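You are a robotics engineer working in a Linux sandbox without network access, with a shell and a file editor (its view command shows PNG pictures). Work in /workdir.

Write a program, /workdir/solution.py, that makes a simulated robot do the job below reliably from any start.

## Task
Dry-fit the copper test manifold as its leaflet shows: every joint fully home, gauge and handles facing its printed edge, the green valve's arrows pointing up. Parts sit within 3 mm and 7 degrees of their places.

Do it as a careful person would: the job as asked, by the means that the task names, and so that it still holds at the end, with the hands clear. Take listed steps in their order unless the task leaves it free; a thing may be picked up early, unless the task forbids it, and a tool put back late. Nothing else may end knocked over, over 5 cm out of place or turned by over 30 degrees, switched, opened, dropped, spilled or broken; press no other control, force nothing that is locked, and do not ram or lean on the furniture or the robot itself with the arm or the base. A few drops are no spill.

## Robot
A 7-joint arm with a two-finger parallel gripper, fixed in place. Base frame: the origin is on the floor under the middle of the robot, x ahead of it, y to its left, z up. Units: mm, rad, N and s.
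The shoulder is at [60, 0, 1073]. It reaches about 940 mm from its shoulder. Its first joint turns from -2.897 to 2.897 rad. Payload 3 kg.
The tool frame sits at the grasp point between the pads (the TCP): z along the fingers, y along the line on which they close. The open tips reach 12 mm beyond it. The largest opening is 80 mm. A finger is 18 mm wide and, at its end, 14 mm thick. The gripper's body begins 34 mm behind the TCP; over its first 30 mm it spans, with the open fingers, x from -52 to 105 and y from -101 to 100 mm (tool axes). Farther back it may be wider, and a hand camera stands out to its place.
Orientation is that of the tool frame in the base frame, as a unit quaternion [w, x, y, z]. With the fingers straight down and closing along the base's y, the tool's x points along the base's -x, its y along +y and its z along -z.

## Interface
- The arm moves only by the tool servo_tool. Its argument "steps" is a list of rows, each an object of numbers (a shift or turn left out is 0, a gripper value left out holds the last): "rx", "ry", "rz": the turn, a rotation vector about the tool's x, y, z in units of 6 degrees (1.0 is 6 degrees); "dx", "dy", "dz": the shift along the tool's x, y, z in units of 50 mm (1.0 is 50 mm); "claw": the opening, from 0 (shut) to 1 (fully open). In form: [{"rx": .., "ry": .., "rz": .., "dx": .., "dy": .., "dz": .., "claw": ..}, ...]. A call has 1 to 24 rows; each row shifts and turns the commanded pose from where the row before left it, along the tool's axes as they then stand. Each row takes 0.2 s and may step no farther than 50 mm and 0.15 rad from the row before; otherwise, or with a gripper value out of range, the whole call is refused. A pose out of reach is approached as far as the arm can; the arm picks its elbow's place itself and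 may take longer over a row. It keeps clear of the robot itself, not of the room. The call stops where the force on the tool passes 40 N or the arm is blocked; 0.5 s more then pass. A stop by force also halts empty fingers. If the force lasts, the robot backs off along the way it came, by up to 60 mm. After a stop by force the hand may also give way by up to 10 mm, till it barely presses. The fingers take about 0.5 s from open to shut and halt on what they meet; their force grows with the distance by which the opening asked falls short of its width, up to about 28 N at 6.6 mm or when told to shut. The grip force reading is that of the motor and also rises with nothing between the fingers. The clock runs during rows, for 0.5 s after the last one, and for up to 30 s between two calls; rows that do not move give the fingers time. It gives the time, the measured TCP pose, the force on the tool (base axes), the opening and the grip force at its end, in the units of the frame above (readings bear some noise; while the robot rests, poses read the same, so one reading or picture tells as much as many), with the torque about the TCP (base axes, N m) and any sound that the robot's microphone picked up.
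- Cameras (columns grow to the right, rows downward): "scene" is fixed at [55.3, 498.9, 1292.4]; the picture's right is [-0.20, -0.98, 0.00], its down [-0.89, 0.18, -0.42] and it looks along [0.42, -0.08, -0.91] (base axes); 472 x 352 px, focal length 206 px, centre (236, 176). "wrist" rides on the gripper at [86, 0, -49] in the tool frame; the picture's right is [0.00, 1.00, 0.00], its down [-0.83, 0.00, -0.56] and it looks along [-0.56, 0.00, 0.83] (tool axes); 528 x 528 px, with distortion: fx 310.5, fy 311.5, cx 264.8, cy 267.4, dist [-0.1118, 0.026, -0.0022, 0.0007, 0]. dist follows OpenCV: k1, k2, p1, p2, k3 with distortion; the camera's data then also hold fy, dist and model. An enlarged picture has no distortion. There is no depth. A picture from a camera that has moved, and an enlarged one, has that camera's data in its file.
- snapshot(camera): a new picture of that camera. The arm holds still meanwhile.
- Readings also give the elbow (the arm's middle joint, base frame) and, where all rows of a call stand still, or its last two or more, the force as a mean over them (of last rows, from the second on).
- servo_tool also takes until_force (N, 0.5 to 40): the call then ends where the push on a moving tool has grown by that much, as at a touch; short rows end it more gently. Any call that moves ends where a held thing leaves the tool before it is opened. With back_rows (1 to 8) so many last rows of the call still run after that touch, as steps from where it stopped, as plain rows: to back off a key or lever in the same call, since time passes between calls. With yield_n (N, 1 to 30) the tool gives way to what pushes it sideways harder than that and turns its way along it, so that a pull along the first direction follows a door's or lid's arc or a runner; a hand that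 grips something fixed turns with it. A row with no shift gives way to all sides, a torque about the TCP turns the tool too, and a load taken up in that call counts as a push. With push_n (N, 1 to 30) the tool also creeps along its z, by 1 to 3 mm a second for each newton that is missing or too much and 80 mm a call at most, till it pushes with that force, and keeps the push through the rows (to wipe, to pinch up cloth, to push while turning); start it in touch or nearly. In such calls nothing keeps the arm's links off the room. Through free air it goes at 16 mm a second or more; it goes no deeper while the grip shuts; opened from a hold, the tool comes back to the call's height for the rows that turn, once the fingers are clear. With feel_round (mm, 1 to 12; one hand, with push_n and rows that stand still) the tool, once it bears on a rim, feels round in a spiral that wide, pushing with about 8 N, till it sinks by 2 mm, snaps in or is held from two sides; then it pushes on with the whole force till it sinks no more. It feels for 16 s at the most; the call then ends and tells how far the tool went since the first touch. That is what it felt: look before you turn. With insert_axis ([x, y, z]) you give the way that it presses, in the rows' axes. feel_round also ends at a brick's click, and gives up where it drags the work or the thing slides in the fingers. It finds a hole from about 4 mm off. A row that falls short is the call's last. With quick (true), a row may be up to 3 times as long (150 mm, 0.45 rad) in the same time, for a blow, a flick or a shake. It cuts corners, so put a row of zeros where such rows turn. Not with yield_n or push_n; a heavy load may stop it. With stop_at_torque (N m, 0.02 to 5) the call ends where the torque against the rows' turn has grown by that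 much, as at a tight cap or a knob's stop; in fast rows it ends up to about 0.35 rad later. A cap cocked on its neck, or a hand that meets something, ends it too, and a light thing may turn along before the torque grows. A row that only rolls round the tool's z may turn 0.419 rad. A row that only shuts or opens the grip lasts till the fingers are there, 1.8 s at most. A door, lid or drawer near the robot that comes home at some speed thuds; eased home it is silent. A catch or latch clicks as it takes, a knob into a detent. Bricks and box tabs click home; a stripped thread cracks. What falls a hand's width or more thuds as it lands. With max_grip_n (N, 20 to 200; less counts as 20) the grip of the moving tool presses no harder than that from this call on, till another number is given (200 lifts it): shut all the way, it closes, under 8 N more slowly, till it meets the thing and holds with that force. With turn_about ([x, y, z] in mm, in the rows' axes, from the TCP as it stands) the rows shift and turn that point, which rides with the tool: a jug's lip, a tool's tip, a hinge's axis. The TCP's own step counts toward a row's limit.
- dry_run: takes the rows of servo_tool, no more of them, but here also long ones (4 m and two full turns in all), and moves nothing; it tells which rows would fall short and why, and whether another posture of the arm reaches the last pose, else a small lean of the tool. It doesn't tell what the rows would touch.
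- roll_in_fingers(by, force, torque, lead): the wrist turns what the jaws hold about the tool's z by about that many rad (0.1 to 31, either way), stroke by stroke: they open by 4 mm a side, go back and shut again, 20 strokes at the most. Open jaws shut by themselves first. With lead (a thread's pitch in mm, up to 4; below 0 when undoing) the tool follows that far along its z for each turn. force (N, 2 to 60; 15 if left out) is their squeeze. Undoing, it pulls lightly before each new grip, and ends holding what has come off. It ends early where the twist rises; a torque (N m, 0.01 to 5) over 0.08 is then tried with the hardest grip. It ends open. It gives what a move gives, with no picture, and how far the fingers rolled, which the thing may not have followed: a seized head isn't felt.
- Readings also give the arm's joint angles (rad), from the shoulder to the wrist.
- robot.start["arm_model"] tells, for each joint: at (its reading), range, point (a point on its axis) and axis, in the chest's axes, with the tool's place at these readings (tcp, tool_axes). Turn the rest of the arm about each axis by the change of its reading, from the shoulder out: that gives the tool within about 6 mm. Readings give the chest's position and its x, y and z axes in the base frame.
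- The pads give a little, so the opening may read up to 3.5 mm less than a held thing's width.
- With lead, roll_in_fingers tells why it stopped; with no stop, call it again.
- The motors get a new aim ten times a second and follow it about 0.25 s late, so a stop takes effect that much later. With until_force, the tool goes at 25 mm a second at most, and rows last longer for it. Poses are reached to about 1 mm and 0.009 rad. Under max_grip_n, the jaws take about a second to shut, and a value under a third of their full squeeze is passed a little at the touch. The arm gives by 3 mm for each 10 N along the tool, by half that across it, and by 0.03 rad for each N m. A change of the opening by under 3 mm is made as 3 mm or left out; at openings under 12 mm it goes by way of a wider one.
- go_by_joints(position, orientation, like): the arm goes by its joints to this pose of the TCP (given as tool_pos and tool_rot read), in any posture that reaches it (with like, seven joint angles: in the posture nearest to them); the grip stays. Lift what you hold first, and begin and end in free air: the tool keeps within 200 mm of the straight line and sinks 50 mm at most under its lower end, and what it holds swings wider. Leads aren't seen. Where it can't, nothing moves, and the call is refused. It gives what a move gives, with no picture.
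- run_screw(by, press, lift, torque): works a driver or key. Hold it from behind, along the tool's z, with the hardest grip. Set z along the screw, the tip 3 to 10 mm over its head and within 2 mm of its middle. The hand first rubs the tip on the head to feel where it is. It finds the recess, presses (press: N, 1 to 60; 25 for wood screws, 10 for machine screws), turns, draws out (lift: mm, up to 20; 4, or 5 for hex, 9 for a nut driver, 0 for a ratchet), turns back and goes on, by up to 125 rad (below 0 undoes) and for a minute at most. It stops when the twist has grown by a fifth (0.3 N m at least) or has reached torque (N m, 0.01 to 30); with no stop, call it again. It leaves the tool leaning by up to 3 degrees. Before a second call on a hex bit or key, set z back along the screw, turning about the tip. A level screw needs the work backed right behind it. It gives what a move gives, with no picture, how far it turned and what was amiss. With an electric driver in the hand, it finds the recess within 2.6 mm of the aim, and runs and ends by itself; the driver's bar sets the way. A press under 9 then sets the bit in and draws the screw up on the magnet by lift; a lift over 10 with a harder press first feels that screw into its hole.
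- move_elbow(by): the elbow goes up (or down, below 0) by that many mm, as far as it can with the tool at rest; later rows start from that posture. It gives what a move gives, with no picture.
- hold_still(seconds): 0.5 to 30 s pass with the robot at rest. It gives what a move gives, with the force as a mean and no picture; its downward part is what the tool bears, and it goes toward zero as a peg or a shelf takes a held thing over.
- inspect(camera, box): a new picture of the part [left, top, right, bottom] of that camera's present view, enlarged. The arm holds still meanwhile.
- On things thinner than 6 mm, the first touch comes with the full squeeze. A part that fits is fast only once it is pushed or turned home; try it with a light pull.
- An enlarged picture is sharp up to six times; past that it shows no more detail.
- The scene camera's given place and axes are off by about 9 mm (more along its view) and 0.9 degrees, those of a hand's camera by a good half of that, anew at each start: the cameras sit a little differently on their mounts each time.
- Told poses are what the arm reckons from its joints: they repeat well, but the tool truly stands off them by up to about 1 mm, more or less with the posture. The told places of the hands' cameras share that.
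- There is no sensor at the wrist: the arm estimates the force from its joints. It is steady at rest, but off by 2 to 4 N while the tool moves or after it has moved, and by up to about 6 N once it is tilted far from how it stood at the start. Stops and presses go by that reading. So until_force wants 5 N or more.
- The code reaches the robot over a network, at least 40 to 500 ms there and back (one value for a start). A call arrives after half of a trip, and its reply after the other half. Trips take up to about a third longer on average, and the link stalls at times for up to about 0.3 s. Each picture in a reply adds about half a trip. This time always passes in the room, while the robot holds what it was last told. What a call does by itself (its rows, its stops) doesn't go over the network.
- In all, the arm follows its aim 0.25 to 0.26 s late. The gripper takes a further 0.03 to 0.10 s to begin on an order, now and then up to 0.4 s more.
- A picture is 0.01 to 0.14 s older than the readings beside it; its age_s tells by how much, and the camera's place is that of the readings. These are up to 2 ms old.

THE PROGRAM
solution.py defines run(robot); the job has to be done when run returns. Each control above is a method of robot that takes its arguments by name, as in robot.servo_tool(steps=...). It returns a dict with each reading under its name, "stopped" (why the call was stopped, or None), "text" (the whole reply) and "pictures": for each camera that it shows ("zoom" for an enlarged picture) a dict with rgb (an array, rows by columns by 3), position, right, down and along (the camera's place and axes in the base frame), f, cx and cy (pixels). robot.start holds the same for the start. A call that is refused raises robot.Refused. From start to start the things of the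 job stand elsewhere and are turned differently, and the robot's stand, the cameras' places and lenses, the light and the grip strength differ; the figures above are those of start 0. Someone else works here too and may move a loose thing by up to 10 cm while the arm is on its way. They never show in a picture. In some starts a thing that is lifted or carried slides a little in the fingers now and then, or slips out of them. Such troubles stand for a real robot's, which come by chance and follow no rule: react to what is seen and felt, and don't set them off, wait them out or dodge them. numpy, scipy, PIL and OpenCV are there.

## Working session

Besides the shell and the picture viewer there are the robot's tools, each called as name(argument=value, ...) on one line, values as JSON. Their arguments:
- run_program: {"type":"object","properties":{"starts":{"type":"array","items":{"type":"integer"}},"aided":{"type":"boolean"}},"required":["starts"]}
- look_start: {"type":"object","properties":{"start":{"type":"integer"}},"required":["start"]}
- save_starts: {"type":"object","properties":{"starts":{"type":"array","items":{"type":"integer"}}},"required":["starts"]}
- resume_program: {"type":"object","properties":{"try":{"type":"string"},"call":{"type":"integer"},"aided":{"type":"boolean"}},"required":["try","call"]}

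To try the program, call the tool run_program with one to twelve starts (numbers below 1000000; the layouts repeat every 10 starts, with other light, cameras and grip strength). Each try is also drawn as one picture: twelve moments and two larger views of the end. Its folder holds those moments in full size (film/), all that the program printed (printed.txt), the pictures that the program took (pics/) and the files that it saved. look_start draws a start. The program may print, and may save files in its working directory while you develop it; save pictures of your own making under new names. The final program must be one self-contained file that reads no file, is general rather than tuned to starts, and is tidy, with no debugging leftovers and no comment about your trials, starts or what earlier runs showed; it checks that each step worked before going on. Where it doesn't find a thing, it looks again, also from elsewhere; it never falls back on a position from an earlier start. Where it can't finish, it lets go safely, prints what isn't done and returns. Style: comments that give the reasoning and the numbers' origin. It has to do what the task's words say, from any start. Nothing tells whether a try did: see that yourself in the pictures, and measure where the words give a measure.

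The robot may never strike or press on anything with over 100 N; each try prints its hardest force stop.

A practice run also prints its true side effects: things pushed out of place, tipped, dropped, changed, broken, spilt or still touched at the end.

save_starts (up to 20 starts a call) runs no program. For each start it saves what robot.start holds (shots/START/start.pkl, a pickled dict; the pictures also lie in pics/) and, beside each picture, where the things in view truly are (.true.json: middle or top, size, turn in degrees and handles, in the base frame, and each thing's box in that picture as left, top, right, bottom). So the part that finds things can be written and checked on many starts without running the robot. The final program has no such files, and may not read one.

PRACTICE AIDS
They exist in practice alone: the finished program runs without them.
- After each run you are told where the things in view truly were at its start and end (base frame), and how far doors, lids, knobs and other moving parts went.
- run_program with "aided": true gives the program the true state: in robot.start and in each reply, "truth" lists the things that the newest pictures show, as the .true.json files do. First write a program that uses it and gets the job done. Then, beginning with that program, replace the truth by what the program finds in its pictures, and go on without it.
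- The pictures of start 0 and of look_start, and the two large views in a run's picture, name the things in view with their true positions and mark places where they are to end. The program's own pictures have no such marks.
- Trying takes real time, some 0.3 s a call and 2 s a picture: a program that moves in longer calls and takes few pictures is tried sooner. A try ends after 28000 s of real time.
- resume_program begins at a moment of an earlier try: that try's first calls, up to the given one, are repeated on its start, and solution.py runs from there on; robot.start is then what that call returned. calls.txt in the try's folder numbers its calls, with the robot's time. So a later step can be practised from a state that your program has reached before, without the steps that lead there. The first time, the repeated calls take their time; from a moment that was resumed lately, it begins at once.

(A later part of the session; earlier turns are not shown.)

```bash
cd /workdir; cat src/g_plan.py
```

```text
# ----------------------------------------------------------------------------- planning

PALM_SHAPE = Shape(PALM)
PALM_POINTS = PALM_SHAPE.skin(11)
FINGER_POINTS = Shape(fingers(2)).skin(4.5)
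PLAY = 13.0         # how much wider than a part the fingers open to go round it
LIFT = 46.0         # a part goes straight up and down by so much, out of a cup or onto a joint
CLOSE = 5.0         # a push begins so far from the part
STAND_OFF = 70.0    # from so far back along the fingers, the hand camera looks straight at a part


def hand_points(opening):
    """Points on the fingers at one opening or several."""
    return FINGER_POINTS + np.multiply.outer(np.asarray(opening) / 2 - 1, np.sign(FINGER_POINTS[:, 1:2]) * Y)


def opening_for(width, skew):
    """How far the fingers (18 mm wide) open for a part that lies askew between them."""
    return np.minimum(width / np.cos(skew) + 18 * np.tan(abs(skew)) + PLAY, 80)


def skewed(T, skew):
    return pose(rot(Z * skew) @ T[..., :3, :3], T[..., :3, 3])


class Grips:
    """All ways to hold one kind of part: tool poses in its frame, with widths and costs."""

    def __init__(self, kind):
        columns = zip(*(self.on_site(kind, site) for site in kind.sites))
        self.poses, self.widths, self.costs = (np.concatenate(column) for column in columns)
        self.levers = kind.heft * np.cross(apply(inverse(self.poses), kind.balance[None])[:, 0], Y)

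    @staticmethod
    def on_site(kind, site):
        length, axis = np.linalg.norm(site.b - site.a), unit(site.b - site.a)
        if site.across is None:
            closings = rot(np.outer(np.arange(1 if kind.spins else 16) * np.pi / 8, axis)) @ frame_along(axis)[:, 0]
        else:
            closings = [site.across, -site.across]
        stops = site.a + np.outer(np.linspace(-3, length + 3, int(min(length, 60) / 4.5) + 3), axis)
        poses, costs = [], []
        for y in closings:
            for z in rot(np.outer(np.arange(32) * np.pi / 16, y)) @ frame_along(y)[:, 0]:
                # Only a part that may have to be turned over is ever held from below.
                if z[2] > 0.2 and kind is not CHECK:
                    continue
                # Stopping short of the middle lets the tips clear the bench beside a lying part.
                aside = z - (z @ axis) * axis
                for short in (0, 3, 5.6, 8.2) if np.linalg.norm(aside) > 0.5 else (0,):
                    poses.append(pose(np.column_stack([np.cross(y, z), y, z]), stops - short * unit(aside)))
                    costs.append(np.full(len(stops), site.cost + 0.04 * short))
        poses, costs = np.concatenate(poses), np.concatenate(costs)

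        # The pads span x from -8.3 to 8.3 and z from -5.6 to 10.1; their outer millimetre doesn't count.
        spine = apply(inverse(poses), np.linspace(site.a, site.b, int(length) + 1))
        touch = ((np.abs(spine[..., 0]) < 7.4) & (np.abs(spine[..., 2] - 2.25) < 6.9)).sum(1)
        poses, costs = poses[touch >= 6], (costs + 1.2 * ramp(touch, 14, 0))[touch >= 6]

        # Neither the closing fingers nor the palm may meet any other bit of the part.
        skin, free = kind.shape.skin(3), []
        for chunk in np.array_split(inverse(poses), len(poses) // 400 + 1):
            points = apply(chunk, skin)
            x, y, z = np.abs(points[..., 0]), np.abs(points[..., 1]), points[..., 2]
            outer = (site.width + PLAY) / 2 + np.where(z < -8, 29, 17)
            swept = (x < np.where(z < -8, 12.5, 10.5)) & (z < 13.5) & (y > site.width / 2 + 0.5) & (y < outer)
            swept[z < -28] |= PALM_SHAPE.gap(points[z < -28].T) < 4
            free.append(~swept.any(1))
        free = np.concatenate(free)
        return poses[free], np.full(free.sum(), float(site.width)), costs[free]


grips_of = lru_cache(None)(Grips)


def equivalents(kind, flips=True):
    """The turns that leave a part as it was."""
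    spins = pose(rot(np.outer(np.arange(24 if kind.spins else 1) * np.pi / 12, Z)))
    return np.concatenate([spins @ flip for flip in kind.same[:2 if flips else 1]])


def alike(part):
    """All poses that a part may be said to have; if it spins, they include those that lie level."""
    roll = heading(part.pose[2]) if part.kind.spins else 0.0
    return part.pose @ pose(rot(Z * roll)) @ equivalents(part.kind)


# The poses in which a move may find or leave a part, a fee for each, and how much the hand's lean
# counts there. A lying part may also be taken askew: the closing pads turn it square to themselves.
End = namedtuple('End', 'poses fees weight skew', defaults=[0.0])

# A way to take a part to a goal. `grip` is the tool's pose in the part's frame; `source` and
# `goal` are the part's poses as it's taken and as it's put.
Move = namedtuple('Move', 'part grip width skew source goal cost')


class Planner:
    """Chooses grips, viewpoints and ways that keep the arm clear of what the scene holds."""

    def __init__(self, chain):
        self.chain, self.bench = chain, -np.inf
        self.refused = []       # tool poses that the arm turned out not to reach
        self.pushes_made = 0

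    def slack(self, poses, points, things):
        """The room (mm) to spare at each tool pose, for the palm and for these points on the
        fingers and their load. The palm's points are coarser and it swings more, so it needs more."""
        tips, palm = apply(poses, points), apply(poses, PALM_POINTS)
        return np.min([np.minimum(gap(tips, things) - 1, tips[..., 2] - self.bench).min(1),
                       0.7 * (np.minimum(gap(palm, things, 30) - 3, palm[..., 2] - self.bench).min(1) - 4)], 0)

    def link_slack(self, postures, things):
        """The room to spare between the wrist and forearm, taken as balls of 62 mm, and the things
        or the robot's own column."""
        _, points, axes = self.chain.forward(postures)
        wrist, fore = points[:, 5], unit(points[:, 3] - points[:, 5])
        balls = np.stack([wrist, wrist + 65 * axes[:, 5], wrist - 65 * axes[:, 5], points[:, 6] - 120 * axes[:, 6]]
                         + [wrist + along * fore for along in (80, 160, 240)], 1)
        room = np.minimum(gap(balls, things, 80), balls[..., 2] - self.bench)
        column = np.clip(balls, self.chain.shoulder - 1e3 * Z, self.chain.shoulder + 80 * Z)
        return np.minimum(room.min(1) - 62, np.linalg.norm(balls - column, axis=2)[:, :4].min(1) - 215)

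    def reach_costs(self, poses, things):
        """Little where the arm reaches a pose at ease, infinite where it can't."""
        postures, ease = (values[:, 0] for values in self.chain.postures(poses))
        fine = (ease > -0.25) & (self.link_slack(postures, things) > 6)
        for T in self.refused:
            fine &= np.abs(poses - T)[:, :3].dot([150, 150, 150, 1]).max(1) > 50
        return np.where(fine, 6 * (0.5 - ease) ** 2, np.inf)

    def visit_costs(self, poses, openings, things):
        """The cost of bringing the open hand to each pose along its fingers, if it can also rise
        from there with a load and back out."""
        costs = np.zeros(len(poses))
        stations = (0, 0, 1.5), (1, 0, 0.5), (0, 1, 0), (1 / 3, 0, 0), (2 / 3, 0, 0), (0, 0.5, 0), (1, 1, 0)
        for back, up, weight in stations:
            live = np.flatnonzero(np.isfinite(costs))
            if len(live):
                moved = shifted(poses[live] @ pose(p=-back * STAND_OFF * Z), up * LIFT * Z)
                slack = self.slack(moved, hand_points(openings[live]), things)
                costs[live] += np.where(slack > 4.5 * back + up, weight * np.exp(-np.abs(slack) / 3.5), np.inf)
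        live = np.flatnonzero(np.isfinite(costs))
        if len(live):
            both = np.concatenate([poses[live], poses[live] @ pose(p=-STAND_OFF * Z)])
            costs[live] += self.reach_costs(both, things).reshape(2, -1).max(0)
        return costs

    def lean_costs(self, grips, places, weight):
        """For each grip and place of the part, a cost for the hand's lean, and for the lever by
        which the part's weight swivels it between the pads (the wheel valve creeps at 15 mm).
        It's infinite if the hand would lie flat, reach into the bench or be too far out."""
        up = np.einsum('pj,gjk->gpk', places[:, 2], grips.poses)
        room = self.chain.most_room(*(np.einsum('pij,gj->gpi', places[:, :3], grips.poses[..., k]) for k in (3, 2)))
        corners = np.vstack([box.corners for box in PALM[:4]])
        lowest = np.min([up[..., :3] @ corner for corner in corners], 0) - 4
        lowest = np.minimum(lowest, 12 * up[..., 2] - 9 * np.abs(up[..., 0])) + up[..., 3]
        lean = np.arccos(np.clip(-up[..., 2], -1, 1))
        moment = np.einsum('gpk,gk->gp', up[..., :3], grips.levers)
        costs = weight * ((lean / 0.8) ** 2 + (moment / 14) ** 2) + ramp(room, 0.5, 0) ** 2
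        return np.where((lean < 1.65) & (lowest > self.bench) & (room > 0.08), costs, np.inf)

    def plan(self, part, things, goal=None, source=None, limit=9.0):
        """The cheapest Move that takes the part from where it is (or from another End) to the goal,
        or None; without a goal, the cheapest way to take hold of it. Each grip's costs at both
        ends begin as lower bounds. The most promising are worked out in full, till a finished
        grip is near enough to the best bound; the longer that takes, the less it asks."""
        grips = grips_of(part.kind)
        ends = [source or End(alike(part), 0.0, 0.5)] + ([goal] if goal else [])
        costs = [self.lean_costs(grips, end.poses, end.weight) + end.fees for end in ends]
        if ends[0].skew:
            costs[0][grips.widths >= 50] = np.inf       # taken by its ends, it would jam instead
        known = [np.isinf(cost) for cost in costs]

        def totals(costs):
            return grips.costs + sum(cost.min(1) for cost in costs)

        for enough in np.arange(0.2, 6, 0.1):
            sure = [np.where(done, cost, np.inf) for cost, done in zip(costs, known)]
            best, least = totals(sure).argmin(), totals(sure).min()
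            if least < min(totals(costs).min() + enough, limit):
                places = [end.poses[cost[best].argmin()] for end, cost in zip(ends, sure)]
                return Move(part, grips.poses[best], grips.widths[best], ends[0].skew, places[0], places[-1], least)
            if totals(costs).min() >= limit:
                return None
            for end, cost, done in zip(ends, costs, known):
                # What each grip would cost with each place, if its other end is at its best. A
                # little chance spreads the work over different grips.
                hope = np.where(done, np.inf, cost + (totals(costs) - np.minimum(cost.min(1), 1e3))[:, None]).ravel()
                order = np.flatnonzero(hope < min(least, limit))
                order = order[np.argsort(hope[order] + enough * RANDOM.random(len(order)))[:120]]
                g, p = np.unravel_index(order, cost.shape)
                tools = skewed(end.poses[p] @ grips.poses[g], end.skew)
                openings = opening_for(grips.widths[g], end.skew)
                cost[g, p] += self.visit_costs(tools, openings, things + [part] if end.skew else things)
                done[g, p] = True
        return None

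    def take(self, part, things, limit=9.0):
        """A good way to take hold of a part, askew if need be, or None."""
        best = None
        for skew in (0, 0.35, -0.35, 0.7, -0.7):
            source = End(alike(part), 3 * abs(skew), 0.5, skew)
            best = self.plan(part, things, source=source, limit=best.cost if best else limit) or best
            if best and best.cost < 4:
                break
        return best

    def place(self, held, opening, things, goals, fees):
        """The goal that is cheapest for a part already in the hand, or None."""
        tools = goals @ inverse(held.pose)
        costs = fees + angle_between(tools[:, :3, 2], -Z) ** 2
        costs += self.visit_costs(tools, np.full(len(tools), opening), things)
        return goals[costs.argmin()] if np.isfinite(costs.min()) else None

    def plan_push(self, part, way, things):
        """The tool pose from which the shut fingertips, going along `way`, push the part through
        about its balance point; None if the hand or the part has no room for that."""
        ahead, middle, skin = unit(way), apply(part.pose, part.kind.balance), part.skin(3)
        # It may slide along an edge at a slight angle.
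        lengths = np.arange(0, np.linalg.norm(way), 10)
        room = gap(skin + lengths[:, None, None] * ahead, things).min(1)
        if (room < min(room[0], 0) - 1.5 - lengths / 7).any():
            return None
        axes = np.array([ahead, np.cross(Z, ahead), Z])
        skin = (skin - middle) @ axes.T
        lane = skin[np.abs(skin[:, 1]) < 16]
        # The same poses are tried each time, so that answers for different things can be compared.
        dice = np.random.default_rng(self.pushes_made)
        leans, headings = dice.normal(0, 0.35, (1500, 3)) * (X + Y), np.outer(dice.uniform(-np.pi, np.pi, 1500), Z)
        poses, costs = [], []
        for lean, R in zip(leans, rot(leans) @ rot(headings) @ downward(0)):
            tips = hand_points(0) @ (axes @ R).T
            rise = skin[:, 2].min() + dice.uniform(2.5, 0.4 * np.ptp(lane[:, 2])) - tips[:, 2].min()
            tips = tips[tips[:, 2] + rise < lane[:, 2].max() + 3]
            front, aside = tips[tips[:, 0] > tips[:, 0].max() - 3], dice.uniform(-11, 11)
            place = lane[:, 0].min() - CLOSE - front[:, 0].max(), aside - front[:, 1].mean(), rise
            poses.append(pose(R, middle + place @ axes))
            costs.append(lean @ lean + abs(aside) / 8 + 4 / (np.ptp(front[:, 1]) + 4))
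        poses, costs = np.array(poses), np.array(costs)
        for share in np.linspace(0, 1, len(lengths) // 3 + 2):
            live = np.flatnonzero(np.isfinite(costs))
            around = things if share else things + [part]
            costs[live] += self.visit_costs(shifted(poses[live], share * way), np.zeros(len(live)), around) / 3
        return poses[costs.argmin()] if np.isfinite(costs.min()) else None

    def viewpoints(self, camera, target, distances, pitches, things, lowest=0.0):
        """Tool poses from which the camera looks at the target, the directions of those looks,
        and their costs."""
        radial = heading(target - self.chain.shoulder)
        tilt = np.arcsin(camera.in_tool[2, 2])      # how far it looks down when the fingers do
        poses, costs = [], []
        for turn in np.arange(12) * np.pi / 6:
            for pitch in np.radians(pitches):
                R = downward(radial + turn, tilt - pitch)
                for k, distance in enumerate(distances):
                    eye = target - distance * R @ camera.in_tool[:3, 2]
                    poses.append(pose(R, eye - R @ camera.in_tool[:3, 3]))
                    costs.append(0.4 * k)
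        poses, costs = np.array(poses), np.array(costs)
        fine = (self.slack(poses, hand_points(80), things) > 18) & (poses[:, 2, 3] > lowest)
        poses, costs = poses[fine], costs[fine]
        if len(poses):
            costs = costs + self.reach_costs(poses, things)
        poses, costs = poses[np.isfinite(costs)], costs[np.isfinite(costs)]
        return poses, poses[:, :3, :3] @ camera.in_tool[:3, 2], costs

    def climb(self, T, height, points, things):
        """Clear legs from a pose up to a height, or None. A hand that leans in under something
        has to back out first."""
        need, back = min(self.slack(T[None], points, things)[0] - 2, 0), -STAND_OFF * T[:3, 2]
        for way in (0 * back, back, back * (X + Y), 2 * back):
            legs = [line(T, shifted(T, way)), line(shifted(T, way), self.raised(shifted(T, way), height))]
            if all(self.slack(leg, points, things).min() > need for leg in legs):
                return legs

    def passable(self, path, points, things, margin):
        """Whether a path leaves the margin to spare; at its ends there may be less, if that soon grows."""
        slack, steps = self.slack(path, points, things), np.arange(len(path))
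        need = np.minimum(max(slack[0], 4) - 1.5 + steps, max(slack[-1], 4) - 1.5 + steps[::-1])
        return (slack > np.minimum(need, margin)).all()

    def ways(self, start, goal, points, things, ceiling):
        """Ways from start to goal that are clear for the hand and its load, the lowest first: up,
        across and down, each leg as a list of poses. Tight ways come last."""
        direct = self.chain.arc(start, goal)
        for margin in (12, 6):
            if len(direct) < 3 or self.passable(direct, points, things, margin):
                yield [direct]
            for height in np.arange(min(start[2, 3], goal[2, 3], ceiling - 30) + 25, ceiling + 25, 28):
                up, down = (self.climb(T, height, points, things) for T in (start, goal))
                if up and down:
                    across = self.chain.arc(up[-1][-1], down[-1][-1])
                    if self.passable(across, points, things, margin):
                        yield up + [across] + backward(down)

    def routes(self, posture, start, goal, onward, points, things, ceiling):
        """Of the lowest few ways, those that the arm can follow from a posture, and on to the pose
        `onward`; each with the posture in which it ends."""
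        for _, legs in zip(range(6), self.ways(start, goal, points, things, ceiling)):
            postures = self.chain.follow(posture, np.concatenate(legs + [line(goal, onward)]))
            if postures is not None:
                room, slack = self.chain.room(postures), self.link_slack(postures, things)
                if room.min() > min(0.05, room[0] - 0.01) and slack.min() > min(0, slack[0] - 3):
                    yield legs, postures[-1]

    def raised(self, T, height):
        """The pose lifted to a height; at the edge of the arm's reach it's also drawn inward."""
        out = (T[:3, 3] - self.chain.shoulder) * [1, 1, 0]
        lift = max(height - T[2, 3], 0)
        inward = np.clip(np.linalg.norm(out) - 700, 0, 0.6 * max(lift - 80, 0))
        return shifted(T, lift * Z - inward * unit(out))

    def wriggle(self, posture, T, points, things):
        """A pose close by that is higher and leaves more room to the hand and the joints, or None."""
        steps = RANDOM.uniform(-1, 1, (400, 6)) * (np.arange(400) > 0)[:, None]     # the first stays put
        poses = pose(rot(0.07 * steps[:, 3:]) @ T[:3, :3], T[:3, 3] + 9 * steps[:, :3])
        postures, left = self.chain.solve(np.tile(posture, (400, 1)), poses, 4)
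        slack = np.minimum(self.slack(poses, points, things), self.link_slack(postures, things))
        gains = poses[:, 2, 3] + 2 * np.minimum(slack, 15) + 300 * np.minimum(self.chain.room(postures), 0.4)
        best = np.argmax(np.where((left < 1) & (slack > min(slack[0] - 0.3, 1)), gains, -np.inf))
        return poses[best] if best else None

    def way_up(self, posture, T, points, things, ceiling):
        """A route from a pose to one high over the bench, and its last posture, or None. It ends
        upright if it can; a hand that still leans hangs lower, so it goes higher."""
        azimuth, radius, _, u, v, roll = self.chain.polar(T)
        easy = np.clip(roll, 0.6 - self.chain.high[6], -0.6 - self.chain.low[6])
        tops = (0, 640, easy), (0.5, 560, roll), (1, 480, roll), (0, 520, easy / 2), (1.4, 480, roll)
        for keep, farthest, turn in tops:
            height = ceiling + 80 * min(keep * np.hypot(u, v), 1)
            numbers = azimuth, np.clip(radius, 420, farthest), height, keep * u, keep * v, turn
            top = self.chain.cartesian(np.array([numbers]))[0]
            for route in self.routes(posture, T, top, top, points, things, ceiling):
                return route
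```

```bash
cd /workdir; sed -n 275,400p src/i_job.py; cat dev/dlib.py; cat dev/w5.py
```

```text
        """Ways for the fingertips to push a lying part along its axis, a little off that, or across
        it, the best first: to where it can be gripped, or at least to a freer and nearer place."""
        fixed, remoteness, options = [self.scene.manifold, *self.scene.furniture], self.scene.remoteness, []
        turns = np.add.outer((0, np.pi), (0, 0.45, -0.45, np.pi / 2)) + heading(part.pose[:3, 2])
        for ahead in rot(np.outer(turns, Z))[..., 0]:
            for length in (25, 60, 110, 180):
                moved, way = Thing(part.kind, shifted(part.pose, length * ahead)), (length + CLOSE) * ahead
                # It mustn't go toward the bench's rim.
                if (remoteness(moved.centre) > max(remoteness(part.centre) + 3, 10)
                        or self.planner.plan_push(part, way, fixed) is None):
                    break
                hold = self.planner.take(moved, fixed, 6)
                options.append((length / 150 + np.linalg.norm(moved.centre - self.arm.chain.shoulder) / 100
                                + (hold.cost if hold else 7), way))
        return [way for _, way in sorted(options, key=lambda option: option[0])]

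    # ---- handling

    def grasp(self, move, views):
        """Closes the fingers on the part, after a last look from just before it."""
        arm, scene, part = self.arm, self.scene, move.part
        goal = skewed(move.source @ move.grip, move.skew)
        arm.go(goal @ pose(p=-STAND_OFF * Z), self.things(), then=goal)
        view = arm.picture(part.centre, part.kind.shape.reach + 15)
        seen = polish(Thing(part.kind, move.source), views + [view], self.things(part), FREE, (1.5, 0.7))
        in_sight, right = scene.shows(part, [view])
        alone = polish(seen, [view], self.things(part), FREE / 10, (0.7,))
        log('pick', (seen.centre - part.centre), seen.merit, alone.merit, in_sight, right, tr(seen))  # dev
        # A pipe that is seen end on shows little of its colour, but fine edges.
        if in_sight > 0.3 and alone.merit < (0.35 if right > 0.4 else 0.65):
            raise Mishap(f'the {part.kind.name} has been moved')
        goal, opening = skewed(seen.pose @ move.grip, move.skew), opening_for(move.width, move.skew)
        # The bench's height is known better than the part's, and the fingertips stay above it.
        goal = shifted(goal, Z * max(scene.bench + 0.7 - apply(goal, hand_points(opening))[:, 2].min(), 0))
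        self.touched = True
        arm.open(opening)
        arm.settle(goal @ pose(p=-32 * Z))
        if not arm.land(goal, 8, 5, early=3):
            self.planner.refused.append(goal)
            self.withdraw()
            raise Mishap(f'the fingers met something on the way to the {part.kind.name}')
        arm.shut()
        log('grip', arm.opening, move.width, (inverse(goal) @ arm.tool)[:3, 3])  # dev
        # The pads give, so the opening reads up to 3.5 mm less; a hexagon may be held by its flats.
        if not -5.5 < arm.opening - move.width < 2.5:
            arm.open(max(opening, arm.loose_opening))
            self.withdraw()
            raise Mishap(f'the fingers did not close on the {part.kind.name} as planned')
        scene.forget(part)
        arm.held = Thing(part.kind, inverse(arm.tool) @ goal @ inverse(move.grip))
        arm.held.pose[1, 3] = inverse(move.grip)[1, 3]      # the pads have centred it

    def nudge(self, part, start, way):
        """Pushes a part out of a place where the fingers can't get round it."""
        arm, self.touched = self.arm, True
        self.planner.pushes_made += 1
        log('nudge', part.kind.name, self.scene.manifold.pose[:3, :3].T @ way, self.planner.chain.polar(start))  # dev
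        arm.go(start @ pose(p=-STAND_OFF * Z), self.things(), then=start)
        arm.shut()
        arm.settle(start @ pose(p=-32 * Z))
        if arm.land(start, 8, 5, early=3):
            arm.feel(line(arm.tool, shifted(start, way), 5), 9)
            part.pose = shifted(part.pose, (arm.tool - start)[:3, 3] - CLOSE * unit(way))
        self.withdraw()

    def withdraw(self):
        """Lets go, and backs off along the fingers."""
        arm = self.arm
        if arm.held:
            arm.open(arm.loose_opening)
        arm.glide(line(arm.tool, arm.tool @ pose(p=-STAND_OFF * Z), 12))
        arm.open(80)

    def check_load(self, *more):
        """Measures how the part sits in the hand, in a picture that also shows these points."""
        arm = self.arm
        load = arm.load
        points = np.vstack([apply(load.pose, load.kind.probes), arm.tool[:3, 3], *more])
        view = arm.picture_of(points, 12)
        arm.held = in_hand(arm.held, view, self.things())
        log('   ', tr(arm.load))  # dev
        return view

    def carry(self, goal, height):
        """Carries the load to so high over a pose of the part."""
        grip = inverse(self.arm.held.pose)
        self.arm.go(shifted(goal, Z * height) @ grip, self.things(), then=goal @ grip)

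    def draw_off(self, slot):
        """Draws the load most of the way off its joint. It may jam there and take the part below along.
        A side force of some 15 N, the way that the stack leans, binds the lower joints harder by
        their longer levers; a picture then has to show that they have stayed."""
        arm, scene, home, rise = self.arm, self.scene, self.arm.tool, Z * (JOINT - 4)
        below = [scene.fitted[other] for other in slot.below]

        def came_along(part, view):
            known = self.things(part) + [arm.load]
            stayed, risen = (polish(Thing(part.kind, T), [view], known, RESTING, (1.5, 0.7)).merit
                             for T in (part.pose, shifted(part.pose, rise)))
            log('draw off', part.kind.name, stayed, risen)  # dev
            return risen > stayed + 0.08

        for lean in (2.5, 3.5, 3.5):
            start = shifted(home, -lean * scene.manifold.pose[:3, 1])
            arm.glide(np.concatenate([line(arm.tool, start), line(start, shifted(start, rise), 1.5)]))
            view = arm.picture_of(np.vstack([arm.load.skin(10), *(part.skin(10) for part in below)]), 12)
            if not any(came_along(part, view) for part in below):
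                return
            arm.feel(line(arm.tool, shifted(home, -4 * Z), 2), 15)
        scene.fitted[slot] = arm.load
        self.withdraw()
        raise Mishap(f'{slot.name} does not come off alone')

    def put_down(self, goal):
        """Sets the load down on the bench, by touch."""
        arm = self.arm
        self.carry(goal, LIFT)
        self.check_load()
        tool = goal @ inverse(arm.held.pose)
        if angle_between(tool[:3, 2], arm.tool[:3, 2]) > 0.12 and arm.held.merit > CLEARLY:
            raise Mishap(f'the {arm.held.kind.name} has swivelled in the fingers, so its place is chosen anew')
        if self.planner.slack(tool[None], hand_points(arm.loose_opening), self.things())[0] < -1.5:
            # It has slid in the fingers, so it goes down as it hangs.
            tool = shifted(arm.tool, Z * (self.scene.bench - arm.load.skin(3)[:, 2].min()))
        arm.settle(shifted(tool, Z * (10 if arm.held.merit > CLEARLY else 30)))
        arm.land(shifted(tool, -Z * 12), 5, 1.5, early=14.5)
import pickle,json,glob,sys,time
def log(*a,**k): print(*[np.round(x,2) if isinstance(x,(float,np.ndarray,np.floating)) else x for x in a],flush=True)
for _f in sorted(glob.glob('/workdir/src/*.py')): exec(compile(open(_f).read(),_f,'exec'))
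np.set_printoptions(suppress=True,precision=2,linewidth=170)
def draw(view,pts,im=None,s=2,col=(0,255,0),cam=False):
    if im is None: im=cv2.resize(view.rgb[:,:,::-1],None,fx=s,fy=s,interpolation=cv2.INTER_CUBIC)
    uv=view.pixels(pts) if cam else view.project(pts)
    for u in uv[view.inside(uv)]:
        cv2.circle(im,tuple(int(round(c)) for c in ((u+0.5)*s-0.5)*4),3,col,-1,cv2.LINE_AA,2)
    return im
def grid(ims,cols,name,flip=False):
    h=max(i.shape[0] for i in ims); w=max(i.shape[1] for i in ims)
    ims=[np.pad(i[::-1,::-1] if flip else i,((0,h-i.shape[0]),(0,w-i.shape[1]),(0,0))) for i in ims]
    while len(ims)%cols: ims.append(ims[0]*0)
    cv2.imwrite(name,np.vstack([np.hstack(ims[i:i+cols]) for i in range(0,len(ims),cols)]))
CAM = pose([[0, -.8266, -.5627], [1, 0, 0], [0, -.5627, .8266]], [85.9, 0, -48.3])
def loadcal(f,cam=None):
    cam=cam or Camera(CAM); vs=[]
    for tag,p,R,w,q,pic in pickle.load(open(f,'rb')):
        v=cam.take(pic,w); v.tag=tag; v.q=q; v.wide=pic.get('dist') is not None; vs.append(v)
    return cam,vs
def freefit(views,build,x0,prior,spreads,pitch=1.5,occl=None,rounds=3,verbose=False):
    """build(x,view)->(shape,T camera-from-model); dimensions may depend on x"""
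    x=np.array(x0,float); x0=x.copy(); prior=np.array(prior,float)
    for spread in spreads:
      for _ in range(rounds):
        H=np.diag(1/prior**2); g=(x0-x)/prior**2; res=[]
        for v in views:
            def pts(x):
                sh,T=build(x,v); eye=inverse(T)[:3,3]
                f=[s.edges(eye,pitch) for s in sh.solids]
                return sh,T,eye,np.vstack([a for a,b in f]),np.vstack([b for a,b in f])
            sh,T,eye,P,Tn=pts(x)
            aside=0.05*unit(np.cross(P-eye,Tn))
            seen=~(sh.hides(eye,P+aside)&sh.hides(eye,P-aside))
            seen&=v.inside(v.pixels(apply(T,P)),4)
            if occl: seen&=~occl(v,apply(T,P))
            if seen.sum()<5: continue
            uv=v.pixels(apply(T,P[seen])); al=unit(v.pixels(apply(T,P[seen]+0.2*Tn[seen]))-uv); n=np.column_stack([-al[:,1],al[:,0]])
            scale=v.K[0,0]/apply(T,P[seen])[:,2].mean(); width=max(spread*scale,0.8)
            off,w=Sight(v,None,None).nearest_edges(uv,n,width)
            res.append(np.median(np.abs(off[w>0.5]))/scale if (w>0.5).any() else np.nan)
            w=w/(1+(off/(0.7*width))**2)**2/max(0.6*scale,1.5)**2
            J=np.zeros((len(uv),len(x)))
            for i in range(len(x)):
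                if prior[i]<1e-5: continue
                for sg in (1,-1):
                    d=np.zeros(len(x)); d[i]=sg*prior[i]*1e-4
                    _,T2,_,P2,_=pts(x+d)
                    if len(P2)==len(P):
                        J[:,i]=((v.pixels(apply(T2,P2[seen]))-uv)*n).sum(1)/d[i]; break
            J[np.abs(J).max(1)>1e4]=0
            H+=J.T@(J*w[:,None]); g+=J.T@(w*off)
        C=np.linalg.inv(H); x+=C@g
      if verbose: print(spread,x,np.array(res))
    return x,np.sqrt(np.diag(C)),np.array(res)
def six(x): return pose(rot(x[3:6]),x[:3])
def ortho(v,O,u,w,ur,wr,s=6,step=10,marks=None):
    """metric picture of the plane through O with axes u (right), w (up)"""
    U=np.arange(ur[0],ur[1],1/s); W=np.arange(wr[1],wr[0],-1/s)
    P=np.array(O,float)+U[None,:,None]*u+W[:,None,None]*w
    im=np.ascontiguousarray(sample(v.rgb,v.project(P))[:,:,::-1]); ov=im.copy()
    for a in range(int(np.ceil(ur[0]/step))*step,int(ur[1])+1,step):
        x=int(round((a-ur[0])*s)); cv2.line(ov,(x,0),(x,len(W)),(255,255,0),1); cv2.putText(im,str(a),(x+1,len(W)-3),0,0.33,(0,255,255),1);cv2.putText(ov,str(a),(x+1,len(W)-3),0,0.33,(0,255,255),1)
    for a in range(int(np.ceil(wr[0]/step))*step,int(wr[1])+1,step):
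        y=int(round((wr[1]-a)*s)); cv2.line(ov,(0,y),(len(U),y),(255,255,0),1); cv2.putText(im,str(a),(1,y-2),0,0.33,(0,255,255),1);cv2.putText(ov,str(a),(1,y-2),0,0.33,(0,255,255),1)
    return cv2.addWeighted(im,0.65,ov,0.35,0)
def loadpic(f,m):
    j=json.load(open(f+'.json')); j['rgb']=cv2.imread(f+'.png')[:,:,::-1].copy(); return j
def survey(s):
    cam,vs=loadcal(f'/workdir/runs/009_start{s}/cal.pkl'); cam.error,cam.cast,M=pickle.load(open('/workdir/dev/cal9.pkl','rb'))[s]
    return cam,[v for v in vs if v.wide],M
KINDS={k.name:k for k in PARTS+(MANIFOLD,PIPE_BOARD,FITTINGS_BOARD,LEAFLET)}
class Run:
    def __init__(s,name):
        s.dir=glob.glob(f'/workdir/runs/{name}*')[0]; s.states={}; s.calls={}
        with open(s.dir+'/states.pkl','rb') as h:
            while True:
                try: n,m,a,st=pickle.load(h)
                except EOFError: break
                s.states[n]=st; s.calls[n]=(m,a)
        s.start=pickle.load(open(s.dir+'/start.pkl','rb'))
    def camera(s,n):
        st=s.states[n]; c=Camera(st['in_tool']); c.error=st['error']; c.cast=st['cast']; return c
    def view(s,n,cal=None):
        files=sorted((g for g in glob.glob(f'{s.dir}/pics/*.png') if '/000_' not in g),key=lambda g:int(g.split('/')[-1].split('_')[0]))
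        f=files[[k for k in sorted(s.calls) if s.calls[k][0] in ('inspect','snapshot')].index(n)][:-4]
        return s.camera(cal or n).take(loadpic(f,None),s.states[n]['opening'])
    def load(s,n):
        st=s.states[n]; return Thing(KINDS[st['held'][0]],st['tool']@st['held'][1])
    def scene(s,n):
        st=s.states[n]; sc=Scene(Thing(MANIFOLD,st['manifold']))
        sc.furniture=[Thing(KINDS[k],T) for k,T in st['furniture']]; sc.loose=[Thing(KINDS[k],T,m) for k,T,m in st['loose']]
        sc.fitted={SLOTS[i]:Thing(SLOTS[i].kind,T) for i,T in st['fitted']}
        try: sc.places=np.load(s.dir+'/places.npy')
        except Exception: pass
        return sc
def over(view,thing,im=None,s=1,col=(0,255,0),pitch=1.0):
    P,_=thing.kind.shape.edges(apply(inverse(thing.pose),view.eye),pitch)
    return draw(view,apply(thing.pose,P),im,s,col)
def tr(t): return ''
from cover import *
import w
def mock(name,n):
    r=Run(name); sc=r.scene(n); st=dict(r.start,pictures=pickle.load(open('/workdir/shots/10/start.pkl','rb'))['pictures'])
    rb=Mock(st); job=MJ(rb); job.rb=rb; arm=job.arm; arm.picture=lambda *a:None
    job.scene=sc; job.planner.bench=sc.bench; arm.ceiling=sc.bench+340; arm.now=rb.reply(); arm.shift(Z*60); job.story=[]
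    sc.sound=set(sc.fitted); return job
if __name__=='__main__':
    job=mock(sys.argv[1],int(sys.argv[2])); sc=job.scene
    for k in range(40):
        s=next((s for s in SLOTS if s not in sc.fitted),None)
        if not s: break
        t=time.time()
        try:
            if job.arm.held: job.unload()
            else: job.advance(s)
        except (Mishap,Lost) as e: job.story.append('!'+str(e))
        print(s.name,job.story[-1],round(time.time()-t),flush=True)
```

```bash
cd /workdir; grep -n "BEND" src/*.py | head -20; sed -n '/^class Kind/,/^SLOTS/p' src/b_models.py
```

```text
src/b_models.py:150:BEND = Kind('return bend', [
src/b_models.py:184:PARTS = (SHORT, MEDIUM, LONG, COCK, WHEEL, CHECK, TAIL, SILENCER, GAUGE, BEND)  # dev
src/b_models.py:207:            Slot(SILENCER, s5), Slot(GAUGE, s1), Slot(BEND, s3, r4)]
src/f_scene.py:12:MARKS = {BLUE: [COCK], RED: [WHEEL], GREEN: [CHECK], BLACK: [GAUGE], COPPER: [SHORT, MEDIUM, LONG, BEND],
src/f_scene.py:140:    turns = np.eye(3) if kind is BEND else any_heading(500)
src/f_scene.py:295:                    for axis in {TAIL: [X], SILENCER: [X], GAUGE: [Z], BEND: [X]}.get(kind, [])]
src/i_job.py:205:            ends.insert(0, (End(self.slot_pose(slot) @ equivalents(kind, flips=kind is BEND), 0.0, 1.0), 0))
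src/i_job.py:516:        turn = 0.0 if part.kind.spins or part.kind is BEND else heading(fault[:3, 0])
class Kind:
    """One kind of thing. `mark` is the colour to seek it by; `spins` says that a turn about its
    axis makes no difference; `twin` is the half turn after which it looks and works the same.
    `heft` is its weight against the wheel valve's, and `back` the side to lay it on."""

    def __init__(self, name, solids, mark, sites=(), spins=False, twin=None, heft=0.15, back=-Y, slouch=0.0):
        self.name, self.shape, self.mark, self.sites, self.spins = name, Shape(solids), mark, sites, spins
        self.heft, self.balance = heft, np.vstack([s.surface(3) for s in solids]).mean(0)
        self.height = self.shape.skin(3)[:, 2].max()
        self.same = [np.eye(4)] + ([] if twin is None else [self.flip(twin)])
        self.standing = rot(X * slouch)     # how it stands on a flat top
        self.lying = rot(np.cross(Z, back) * np.pi / 2) @ rot(np.outer(range(4 if spins else 1), Z) * np.pi / 2)
        self.probes = spread_out(self.shape.skin(5), 48)    # they stand in for it in quick checks

    def flip(self, axis):
        middle = Z * self.height / 2
        return pose(rot(np.pi * axis), middle - rot(np.pi * axis) @ middle)


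class Thing:
    """A thing of some kind at a pose in the base frame; `merit` (0 to 1) is how well it matched
    the pictures in which it was found."""

    def __init__(self, kind, where, merit=1.0):
        self.kind, self.pose, self.merit = kind, where, merit

    @property
    def centre(self):
        return apply(self.pose, self.kind.shape.centre)

    @property
    def lies(self):
        return abs(self.pose[2, 2]) < 0.7

    def skin(self, pitch):
        return apply(self.pose, self.kind.shape.skin(pitch))

    def distance(self, points):
        return gap(np.asarray(points), [self], np.inf)


def gap(points, things, within=20):
    """How far each point is from the nearest of these things; it's right up to `within`, at least."""
    xyz = np.ascontiguousarray(points.reshape(-1, 3).T, np.float32)
    least, low, high = np.full(xyz.shape[1], np.inf, np.float32), xyz.min(1), xyz.max(1)
    for thing in things:
        if np.linalg.norm(np.clip(thing.centre, low, high) - thing.centre) < thing.kind.shape.reach + within:
            into = np.float32(inverse(thing.pose))
            np.minimum(least, thing.kind.shape.gap(into[:3, :3] @ xyz + into[:3, 3:]), out=least)
    return least.reshape(points.shape[:-1])


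def end_to_end(length):
    """The last resort for a part that lies tight along something."""
    return Site((-7, 0, length / 2), (7, 0, length / 2), length, 2.5, across=Z)


def riser(name, length):
    tube = round_z(0, length, 7.95, COPPER, rims=[(0, 7.95), (1, 7.95), (0, 7.0), (1, 7.0)])
    sites = [Site(max(length - 45, length / 2 - 10), length, 16)]
    sites += [Site(length / 2 - 15, length - 30, 16, 0.3)] if length > 100 else []
    sites += [end_to_end(length)] if length < 80 else []
    return Kind(name, [tube], COPPER, sites, spins=True, twin=Y)


def arch(degrees):
    """Points on the middle line of the return bend."""
    turn = np.radians(degrees)
    return np.stack([37.5 * np.cos(turn), 0 * turn, 18.9 + 37.5 * np.sin(turn)], -1)


def handwheel():
    """The middle line of the red wheel's rim, which has six lobes."""
    turn = np.linspace(0, 2 * np.pi, 85)
    radius = 19.2 + 2.0 * np.cos(6 * turn) + 0.8 * np.cos(12 * turn)
    return np.column_stack([radius * np.cos(turn), 0 * turn - 55.5, 28 + radius * np.sin(turn)])


SHORT, MEDIUM, LONG = riser('short riser', 50), riser('medium riser', 75), riser('long riser', 147)
COCK = Kind('ball cock', [
    socket(0, 20, GREY), socket(60, 40, GREY), round_z(19.2, 40.8, 14, GREY),
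    round_y(-13, -23, 6, GREY, 30, rims=[]), Box((-6.4, -31.9, 9), (6.4, -22.1, 51), BLUE, r=2.9)], BLUE,
    [Site(42, 60, 21, 0.2), Site(18, 42, 28), end_to_end(60)]
    # Across body and handle; a cock that lies rests on its handle, 13 degrees off level.
    + [Site((0, -9, 18), (0, -9, 42), 46.5, 0.6 + abs(tilt), across=rot(Z * tilt) @ Y) for tilt in (0, 0.22, -0.22)],
    twin=Y, heft=0.5)
WHEEL = Kind('wheel valve', [
    socket(0, 20, BRASS, 10.2, chamfered=False), socket(56, 36, BRASS, 10.2, chamfered=False),
    round_y(12, 8, 10, BRASS, 28, **NUT), round_y(8, -13, 14, BRASS, 28, rims=[]),
    round_y(-13, -21.4, 14.6, BRASS, 28, rims=[]), round_y(-21, -24.5, 13, BRASS, 28, **NUT),
    round_y(-24, -30, 8.4, BRASS, 28, rims=[]), round_y(-30, -41, 9.7, BRASS, 28, **NUT),
    round_y(-41, -47, 3.5, BRASS, 28, **NUT), round_y(-46.5, -51, 6.6, RED, 28, rims=[(0, 6.6)]),
    round_y(-51.5, -57.5, 18, ANY, 28, **NUT), Tube(handwheel(), 4.4, RED)], RED,
    [Site(44, 56, 21), Site((0, 6, 28), (0, -20, 28), 28.5, 0.2), end_to_end(56)]
    + [Site(*handwheel()[[i - 5, i + 5]], 9, 1.2, across=Y) for i in range(0, 84, 7)], twin=Y, heft=1.0, slouch=0.05)
CHECK = Kind('check valve', [
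    socket(0, 20, BRASS), socket(58, 38, BRASS), round_z(18.7, 20, 13, BRASS, **NUT),
    round_z(20, 38, 13.25, GREEN), round_z(38, 39.3, 13, BRASS, **NUT)], GREEN,
    [Site(40, 58, 21, 0.2), Site(0, 18, 21, 0.2), Site(18, 40, 26), end_to_end(58)], spins=True, heft=0.4)
TAIL = Kind('hose tail', [
    round_z(0, 21, 7.9, BRASS, rims=[(0, 7.9)]), round_z(21, 31, 10.8, BRASS, **NUT),
    round_z(31, 50, 5.4, BRASS, rims=[(1, 4.7), (1, 3.0)])], BRASS,
    [Site(21, 31, 22), Site(31, 50, 11, 0.5), Site(0, 21, 16, 0.8), end_to_end(50)], spins=True)
SILENCER = Kind('silencer', [
    socket(0, 18, BRASS), round_z(18, 25, 11.8, BRASS, **NUT),
    round_z(25, 50.5, 11, TAN, r1=7, rims=[(1, 6.7)])], BRASS,
    [Site(18, 25, 24), Site(0, 18, 21, 0.8), end_to_end(51)], spins=True)
GAUGE = Kind('gauge', [
    socket(0, 18, BRASS), round_z(18, 25, 11.8, BRASS, **NUT), round_z(25, 31, 7, BRASS, **NUT),
    round_y(-10, 10.2, 24.9, BLACK, 54.8), round_y(10, 10.3, 24.5, DARK, 54.8, **NUT),
    round_y(-11.5, -10, 24.5, LIGHT, 54.8, rims=[(0, 23.4)], sides=False)], BLACK,
    [Site(48, 72, 22, across=Y), Site((0, -10, 55), (0, 10, 55), 50, 0.4), Site(0, 18, 21, 1.0)], heft=0.5, back=Y)
BEND = Kind('return bend', [
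    Tube(arch(np.linspace(0, 180, 48)), 8.25, COPPER),
    *(round_z(0, 17.3, 10.1, COPPER, x, rims=[(0.02, 10.1), (1, 10.1), (0, 8.1)], bore=8.1)
      for x in (-37.5, 37.5))], COPPER,
    [Site(arch(t - 12), arch(t + 12), 16.5, cost) for t, cost in ((90, 0), (50, 0.8), (15, 1.0))]
    + [Site((37.5, 0, 0), (37.5, 0, 19), 20, 1.0)], twin=Z)

# The manifold's frame lies on the bench under the middle socket: x runs from the capped end,
# and the printed edge is at -y.
SOCKETS = (-150.0, -75.0, 0.0, 75.0, 150.0)
MANIFOLD = Kind('manifold', [
    Box((-199.9, -44.8, -0.5), (199.9, 44.8, 17.8), GREY),
    Cone((-185, 0, 31), (0, 0, 31), 8.3, 8.3, COPPER, rims=[]),
    Cone((75, 0, 31), (150, 0, 31), 8.3, 8.3, COPPER, rims=[]),
    Cone((-202, 0, 31), (-184, 0, 31), 10, 10, BRASS, **NUT)]
    + [socket(59.6, 28, COPPER, 10, x, chamfered=False) for x in SOCKETS]
    + [Cone((x - 18.5, 0, 31), (x + 18.5, 0, 31), 9.8, 9.8, COPPER, rims=[]) for x in SOCKETS[:2]]
    + [Box((x - 7, -y, 18), (x + 7, y, z), ANY, sides=False)
       for x in (-112.5, -37.5, 112.5) for y, z in ((10, 42), (27, 24))]
    + [round_z(18, 21.5, 4.3, ANY, x, y, rims=[(0.3, 4.3)], sides=False)
       for x in (-188, 188) for y in (-33, 33)], COPPER)


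def pegs(*places):
    return [round_z(18, 34, 7, TAN, x, y, rims=[(1, 7)]) for x, y in places]


PIPE_BOARD = Kind('pipe board', [Box((-82.5, -125, 0), (82.5, 125, 18), WOOD)] + pegs((-37.5, -90), (37.5, -90))
                  + [round_z(18, 33.5, 12, BLACK, x, y, rims=[(1, 12)], bore=8.5)
                     for x in (-55, 0, 55) for y in (-25, 35, 95)], WOOD)
FITTINGS_BOARD = Kind('fittings board', [Box((-85, -135, 0), (85, 135, 18), WOOD)] + pegs(
    (-39.5, 99), (45, 100), (-44, 30.5), (41, 35), (-45, -84), (40, -94.5)), WOOD)
# An A3 sheet that leans back by 30 degrees.
LEAFLET = Kind('leaflet', [Box((-210, 0, 5), (210, 3, 303), PAPER, pose(rot(-X * np.pi / 6)))], PAPER)
PARTS = (SHORT, MEDIUM, LONG, COCK, WHEEL, CHECK, TAIL, SILENCER, GAUGE, BEND)  # dev


class Slot:
    """A place in the assembly. It stands on other slots, or on a socket given by its number."""

    def __init__(self, kind, *on):
        self.kind, self.below = kind, [slot for slot in on if isinstance(slot, Slot)]
        self.columns = [slot.columns[0] for slot in self.below] or list(on)
        # The sockets' mouths are 60 mm above the bench.
        self.foot = max([slot.foot + slot.kind.height for slot in self.below], default=60) - JOINT
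        along = np.array([SOCKETS[column - 1] for column in self.columns])
        self.pose, self.joints = pose(p=(along.mean(), 0, self.foot)), along - along.mean()
        self.name = f"the {kind.name} over socket {' and '.join(map(str, self.columns))}"


def leaflet_steps():
    """The slots in the leaflet's order. Within a step the low parts come first, so that the hand
    doesn't have to work beside a tall one."""
    r1, r5, r2, r3, r4 = Slot(SHORT, 1), Slot(SHORT, 5), Slot(MEDIUM, 2), Slot(MEDIUM, 3), Slot(LONG, 4)
    v1, v5, v2, v3 = Slot(COCK, r1), Slot(COCK, r5), Slot(WHEEL, r2), Slot(CHECK, r3)
    s1, s5, tail, s3 = Slot(SHORT, v1), Slot(SHORT, v5), Slot(TAIL, v2), Slot(SHORT, v3)
    return [r1, r5, r2, r3, r4, v1, v5, v2, v3, s1, s5, tail, s3,
            Slot(SILENCER, s5), Slot(GAUGE, s1), Slot(BEND, s3, r4)]


SLOTS = leaflet_steps()
```

```bash
cd /workdir; cat dev/cover.py | head -120; ls dev
```

```text
# kinematic mock: random placements of one part, with the assembly built up to its slot
import sys; sys.path.insert(0,'/workdir/dev')
import dlib
from dlib import *
cv2.setNumThreads(1)
dlib.log=lambda *a:None; dlib.trace=lambda *a:None; dlib.polish=lambda thing,*a,**k:Thing(thing.kind,thing.pose,1.0); Scene.shows=lambda *a,**k:(0,0)
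class Mock:
    class Refused(Exception): pass
    def __init__(s,start): s.start=start; s.ch=Chain(start); s.q=np.array(start['joint angles']); s.T=s.ch.forward(s.q[None])[0][0]; s.w=80.; s.width=0; s.n=0
    def reply(s,text=''):
        x,y,z,w=Rotation.from_matrix(s.T[:3,:3]).as_quat(); s.n+=1
        return {'tool_pos':s.T[:3,3].copy(),'tool_rot':[w,x,y,z],'grip_width':s.w,'joint angles':s.q,'stopped':None,'text':text,'force':[0,0,0],'t':0}
    def servo_tool(s,steps,**k):
        for r in steps:
            if 'claw' in r: s.w=max(r['claw']*80,s.width*(r['claw']==0))
            T=s.T@pose(rot(np.radians(6)*np.array([r.get(a,0) for a in('rx','ry','rz')])),50*np.array([r.get(a,0) for a in('dx','dy','dz')]))
            q,left=s.ch.solve(s.q[None],T[None],8)
            if left[0]>3: return s.reply('out of reach')
            s.q,s.T=q[-1],T
        return s.reply()
    def go_by_joints(s,position,orientation,like):
        w,x,y,z=orientation; s.T=pose(Rotation.from_quat([x,y,z,w]).as_matrix(),position); s.q=np.array(like); return s.reply()
class MJ(Job):
    def examine(s,part):
        s.tour(part.centre,2,(240,320),(38,52,70),70,part); return part,[]
    def measure(s,slot): return 0,0,[]
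    def check_load(s,*a): pass
    def handle(s,mv,views,slot=None):
        s.story.append(('F' if slot else 'a')+mv.part.kind.name[:4]+f'{mv.cost:.1f}/{mv.width:.0f}/'+(f's{mv.skew}/' if mv.skew else '')+'-'.join(str(round(np.degrees(angle_between((T @ mv.grip)[:3, 2], -Z)))) for T in (mv.source, mv.goal)))
        s.rb.width=mv.width; Job.handle(s,mv,views,slot)
    def nudge(s,part,start,way):
        s.rb.width=0; c=part.centre; Job.nudge(s,part,start,way); s.story.append('N'+str((s.scene.local(part.centre)-s.scene.local(c)).round()[:2]))
    def insert(s,slot,nominal):
        s.carry(nominal,LIFT); s.arm.settle(nominal@inverse(s.arm.held.pose)); s.scene.fitted[slot]=Thing(slot.kind,nominal); s.withdraw()
    def put_down(s,goal):
        s.carry(goal,LIFT); s.arm.settle(goal@inverse(s.arm.held.pose)); s.scene.loose.append(s.arm.load); s.withdraw()
def rest_for(kind,mode,rng):
    if mode=='stand': return kind.standing
    if mode=='upside': return rot(X*np.pi)
    if kind is WHEEL: return [rot(X*0.17)@rot(Y*np.pi/2),rot(X*np.pi/2)][int(rng.random()<0.2)]
    if kind is COCK: return [rot(X*-0.25)@rot(Y*np.pi/2),rot(X*np.pi/2)][int(rng.random()<0.2)]
    if kind is GAUGE: return rot(X*np.pi/2*rng.choice([-1,1]))
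    if kind is TAIL: return rot(X*np.radians(84))
    if kind is SILENCER: return rot(X*np.radians(99))
    return rot(X*np.pi/2)
def setup(seed,kind,mode):
    rng=np.random.default_rng(seed); s=10+seed%10
    rb=Mock(pickle.load(open(f'/workdir/shots/{s}/start.pkl','rb'))); job=MJ(rb); job.rb=rb; arm=job.arm; arm.picture=lambda *a:None
    Mp,f,l,pl=pickle.load(open(f'/workdir/dev/scene{s}.pkl','rb')); sc=job.scene=Scene(Thing(MANIFOLD,Mp))
    x,y=np.meshgrid(np.arange(-600,421,10),np.arange(-215,260,10)); sc.places=apply(Mp,np.dstack([x,y,0*x]).reshape(-1,3))
    sc.furniture=[Thing(KINDS[n],T) for n,T in f]; job.planner.bench=sc.bench; arm.ceiling=sc.bench+340
    slots=[x for x in SLOTS if x.kind is kind]; slot=slots[rng.integers(len(slots))]
    R=rot(Z*rng.uniform(-np.pi,np.pi))@rest_for(kind,mode,rng)@rot(Z*0.13*kind.spins)
    leaf=[t for t in sc.furniture if t.kind is LEAFLET][0]
    while True:
        p=apply(Mp,(rng.uniform(-260,260),rng.uniform(-130,130),0) if mode=='near' else (rng.uniform(-470,460),rng.uniform(-245,130),0)); T=pose(R,p-R@kind.shape.centre)
        T[2,3]+=sc.bench-apply(T,kind.shape.skin(3))[:,2].min(); part=Thing(kind,T)
        if gap(part.skin(3),sc.things()).min()>1.5 and apply(inverse(leaf.pose),p)[1]<0: break
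    if mode=='near' and kind in (SHORT,MEDIUM,LONG,CHECK):   # it rolls, and swings along what it meets
        side=rng.choice([-1,1])
        for _ in range(int(rng.uniform(0,100))):
            d=side*unit(np.cross(Z,part.pose[:3,2])); C=pose(p=part.centre)
            for turn in (0,1,-1):
                q=Thing(kind,shifted(C@pose(rot(Z*turn*2.2/kind.height))@inverse(C)@part.pose,d))
                if gap(q.skin(3),sc.things()).min()>0.2: part=q; break
    sc.loose=[part]; arm.now=rb.reply(); arm.shift(Z*60)
    job.story=[sc.local(part.centre).round()[:2].astype(int).tolist(),round(np.degrees(heading((inverse(Mp)@part.pose)[:3,2])))%180]
    for x in SLOTS[:SLOTS.index(slot)]:
        if mode!='near' and len(sc.fitted)==0 and job.in_the_way(None) is part:
            job.story.append('early'); job.set_aside(part)
        sc.fitted[x]=Thing(x.kind,Mp@x.pose); sc.sound.add(x)
    return job,slot
def trial(seed,kind,mode):
    try: job,slot=setup(seed,kind,mode)
    except Mishap as e: return False,['early !'+str(e)]
    sc=job.scene; fails=0
    for k in range(60):
        s=next(s for s in SLOTS if s not in sc.fitted)
        try:
            if job.arm.held: job.unload()
            else: job.advance(s)
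        except (Mishap,Lost) as e:
            job.story.append('!'+str(e)[:22]); fails+=1+('cannot' in str(e))
            if fails>3: break
        if slot in sc.fitted: job.stand_clear(); return True,job.story
    return False,job.story
if __name__=='__main__':
    n0,n1=map(int,sys.argv[1:3])
    for spec in sys.argv[3:]:
        name,mode=spec.split(':'); kind=[k for k in PARTS if name in k.name][0]; t=time.time(); ok=0; moves=0
        for seed in range(n0,n1):
            good,story=trial(seed,kind,mode); ok+=good; m=sum(isinstance(x,str) and x[0] in 'Fa' for x in story); moves+=m
            if not good or m>2 or any(isinstance(x,str) and x[0] in '!N' for x in story): print('  ',seed,good,*story[:12],len(story),flush=True)
        print(spec,ok,'of',n1-n0,'moves',moves,round(time.time()-t),'s',flush=True)
bak
build.sh
c1.py
c2.py
c3.py
cal9.pkl
cal_x.pkl
cover.py
dlib.py
e1.py
ed.py
exp1.py
exp2.py
exp3.py
exp4.py
f1.py
f2.py
g1.py
g10.py
g11.py
g12.py
g13.py
g2.py
g3.py
g4.py
g4_0.txt
g4_1.txt
g5.py
g6.py
g7.py
g8.py
g9.py
hooks.py
inhand0.pkl
inhand1.pkl
lean.py
lean2.py
lean3.py
lean4.py
lint.py
ls_truth.py
merits.py
mfit.py
mkfinal.py
mkresume.py
mont.py
scene10.pkl
scene11.pkl
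scene12.pkl
scene13.pkl
scene14.pkl
scene15.pkl
scene16.pkl
scene17.pkl
scene18.pkl
scene19.pkl
t.py
t2.py
t3.py
th.py
truth.py
v.py
w.py
w2.py
w3.py
w4.py
w5.py
w6.py
x1.py
x2lib.py
xlib.py
```

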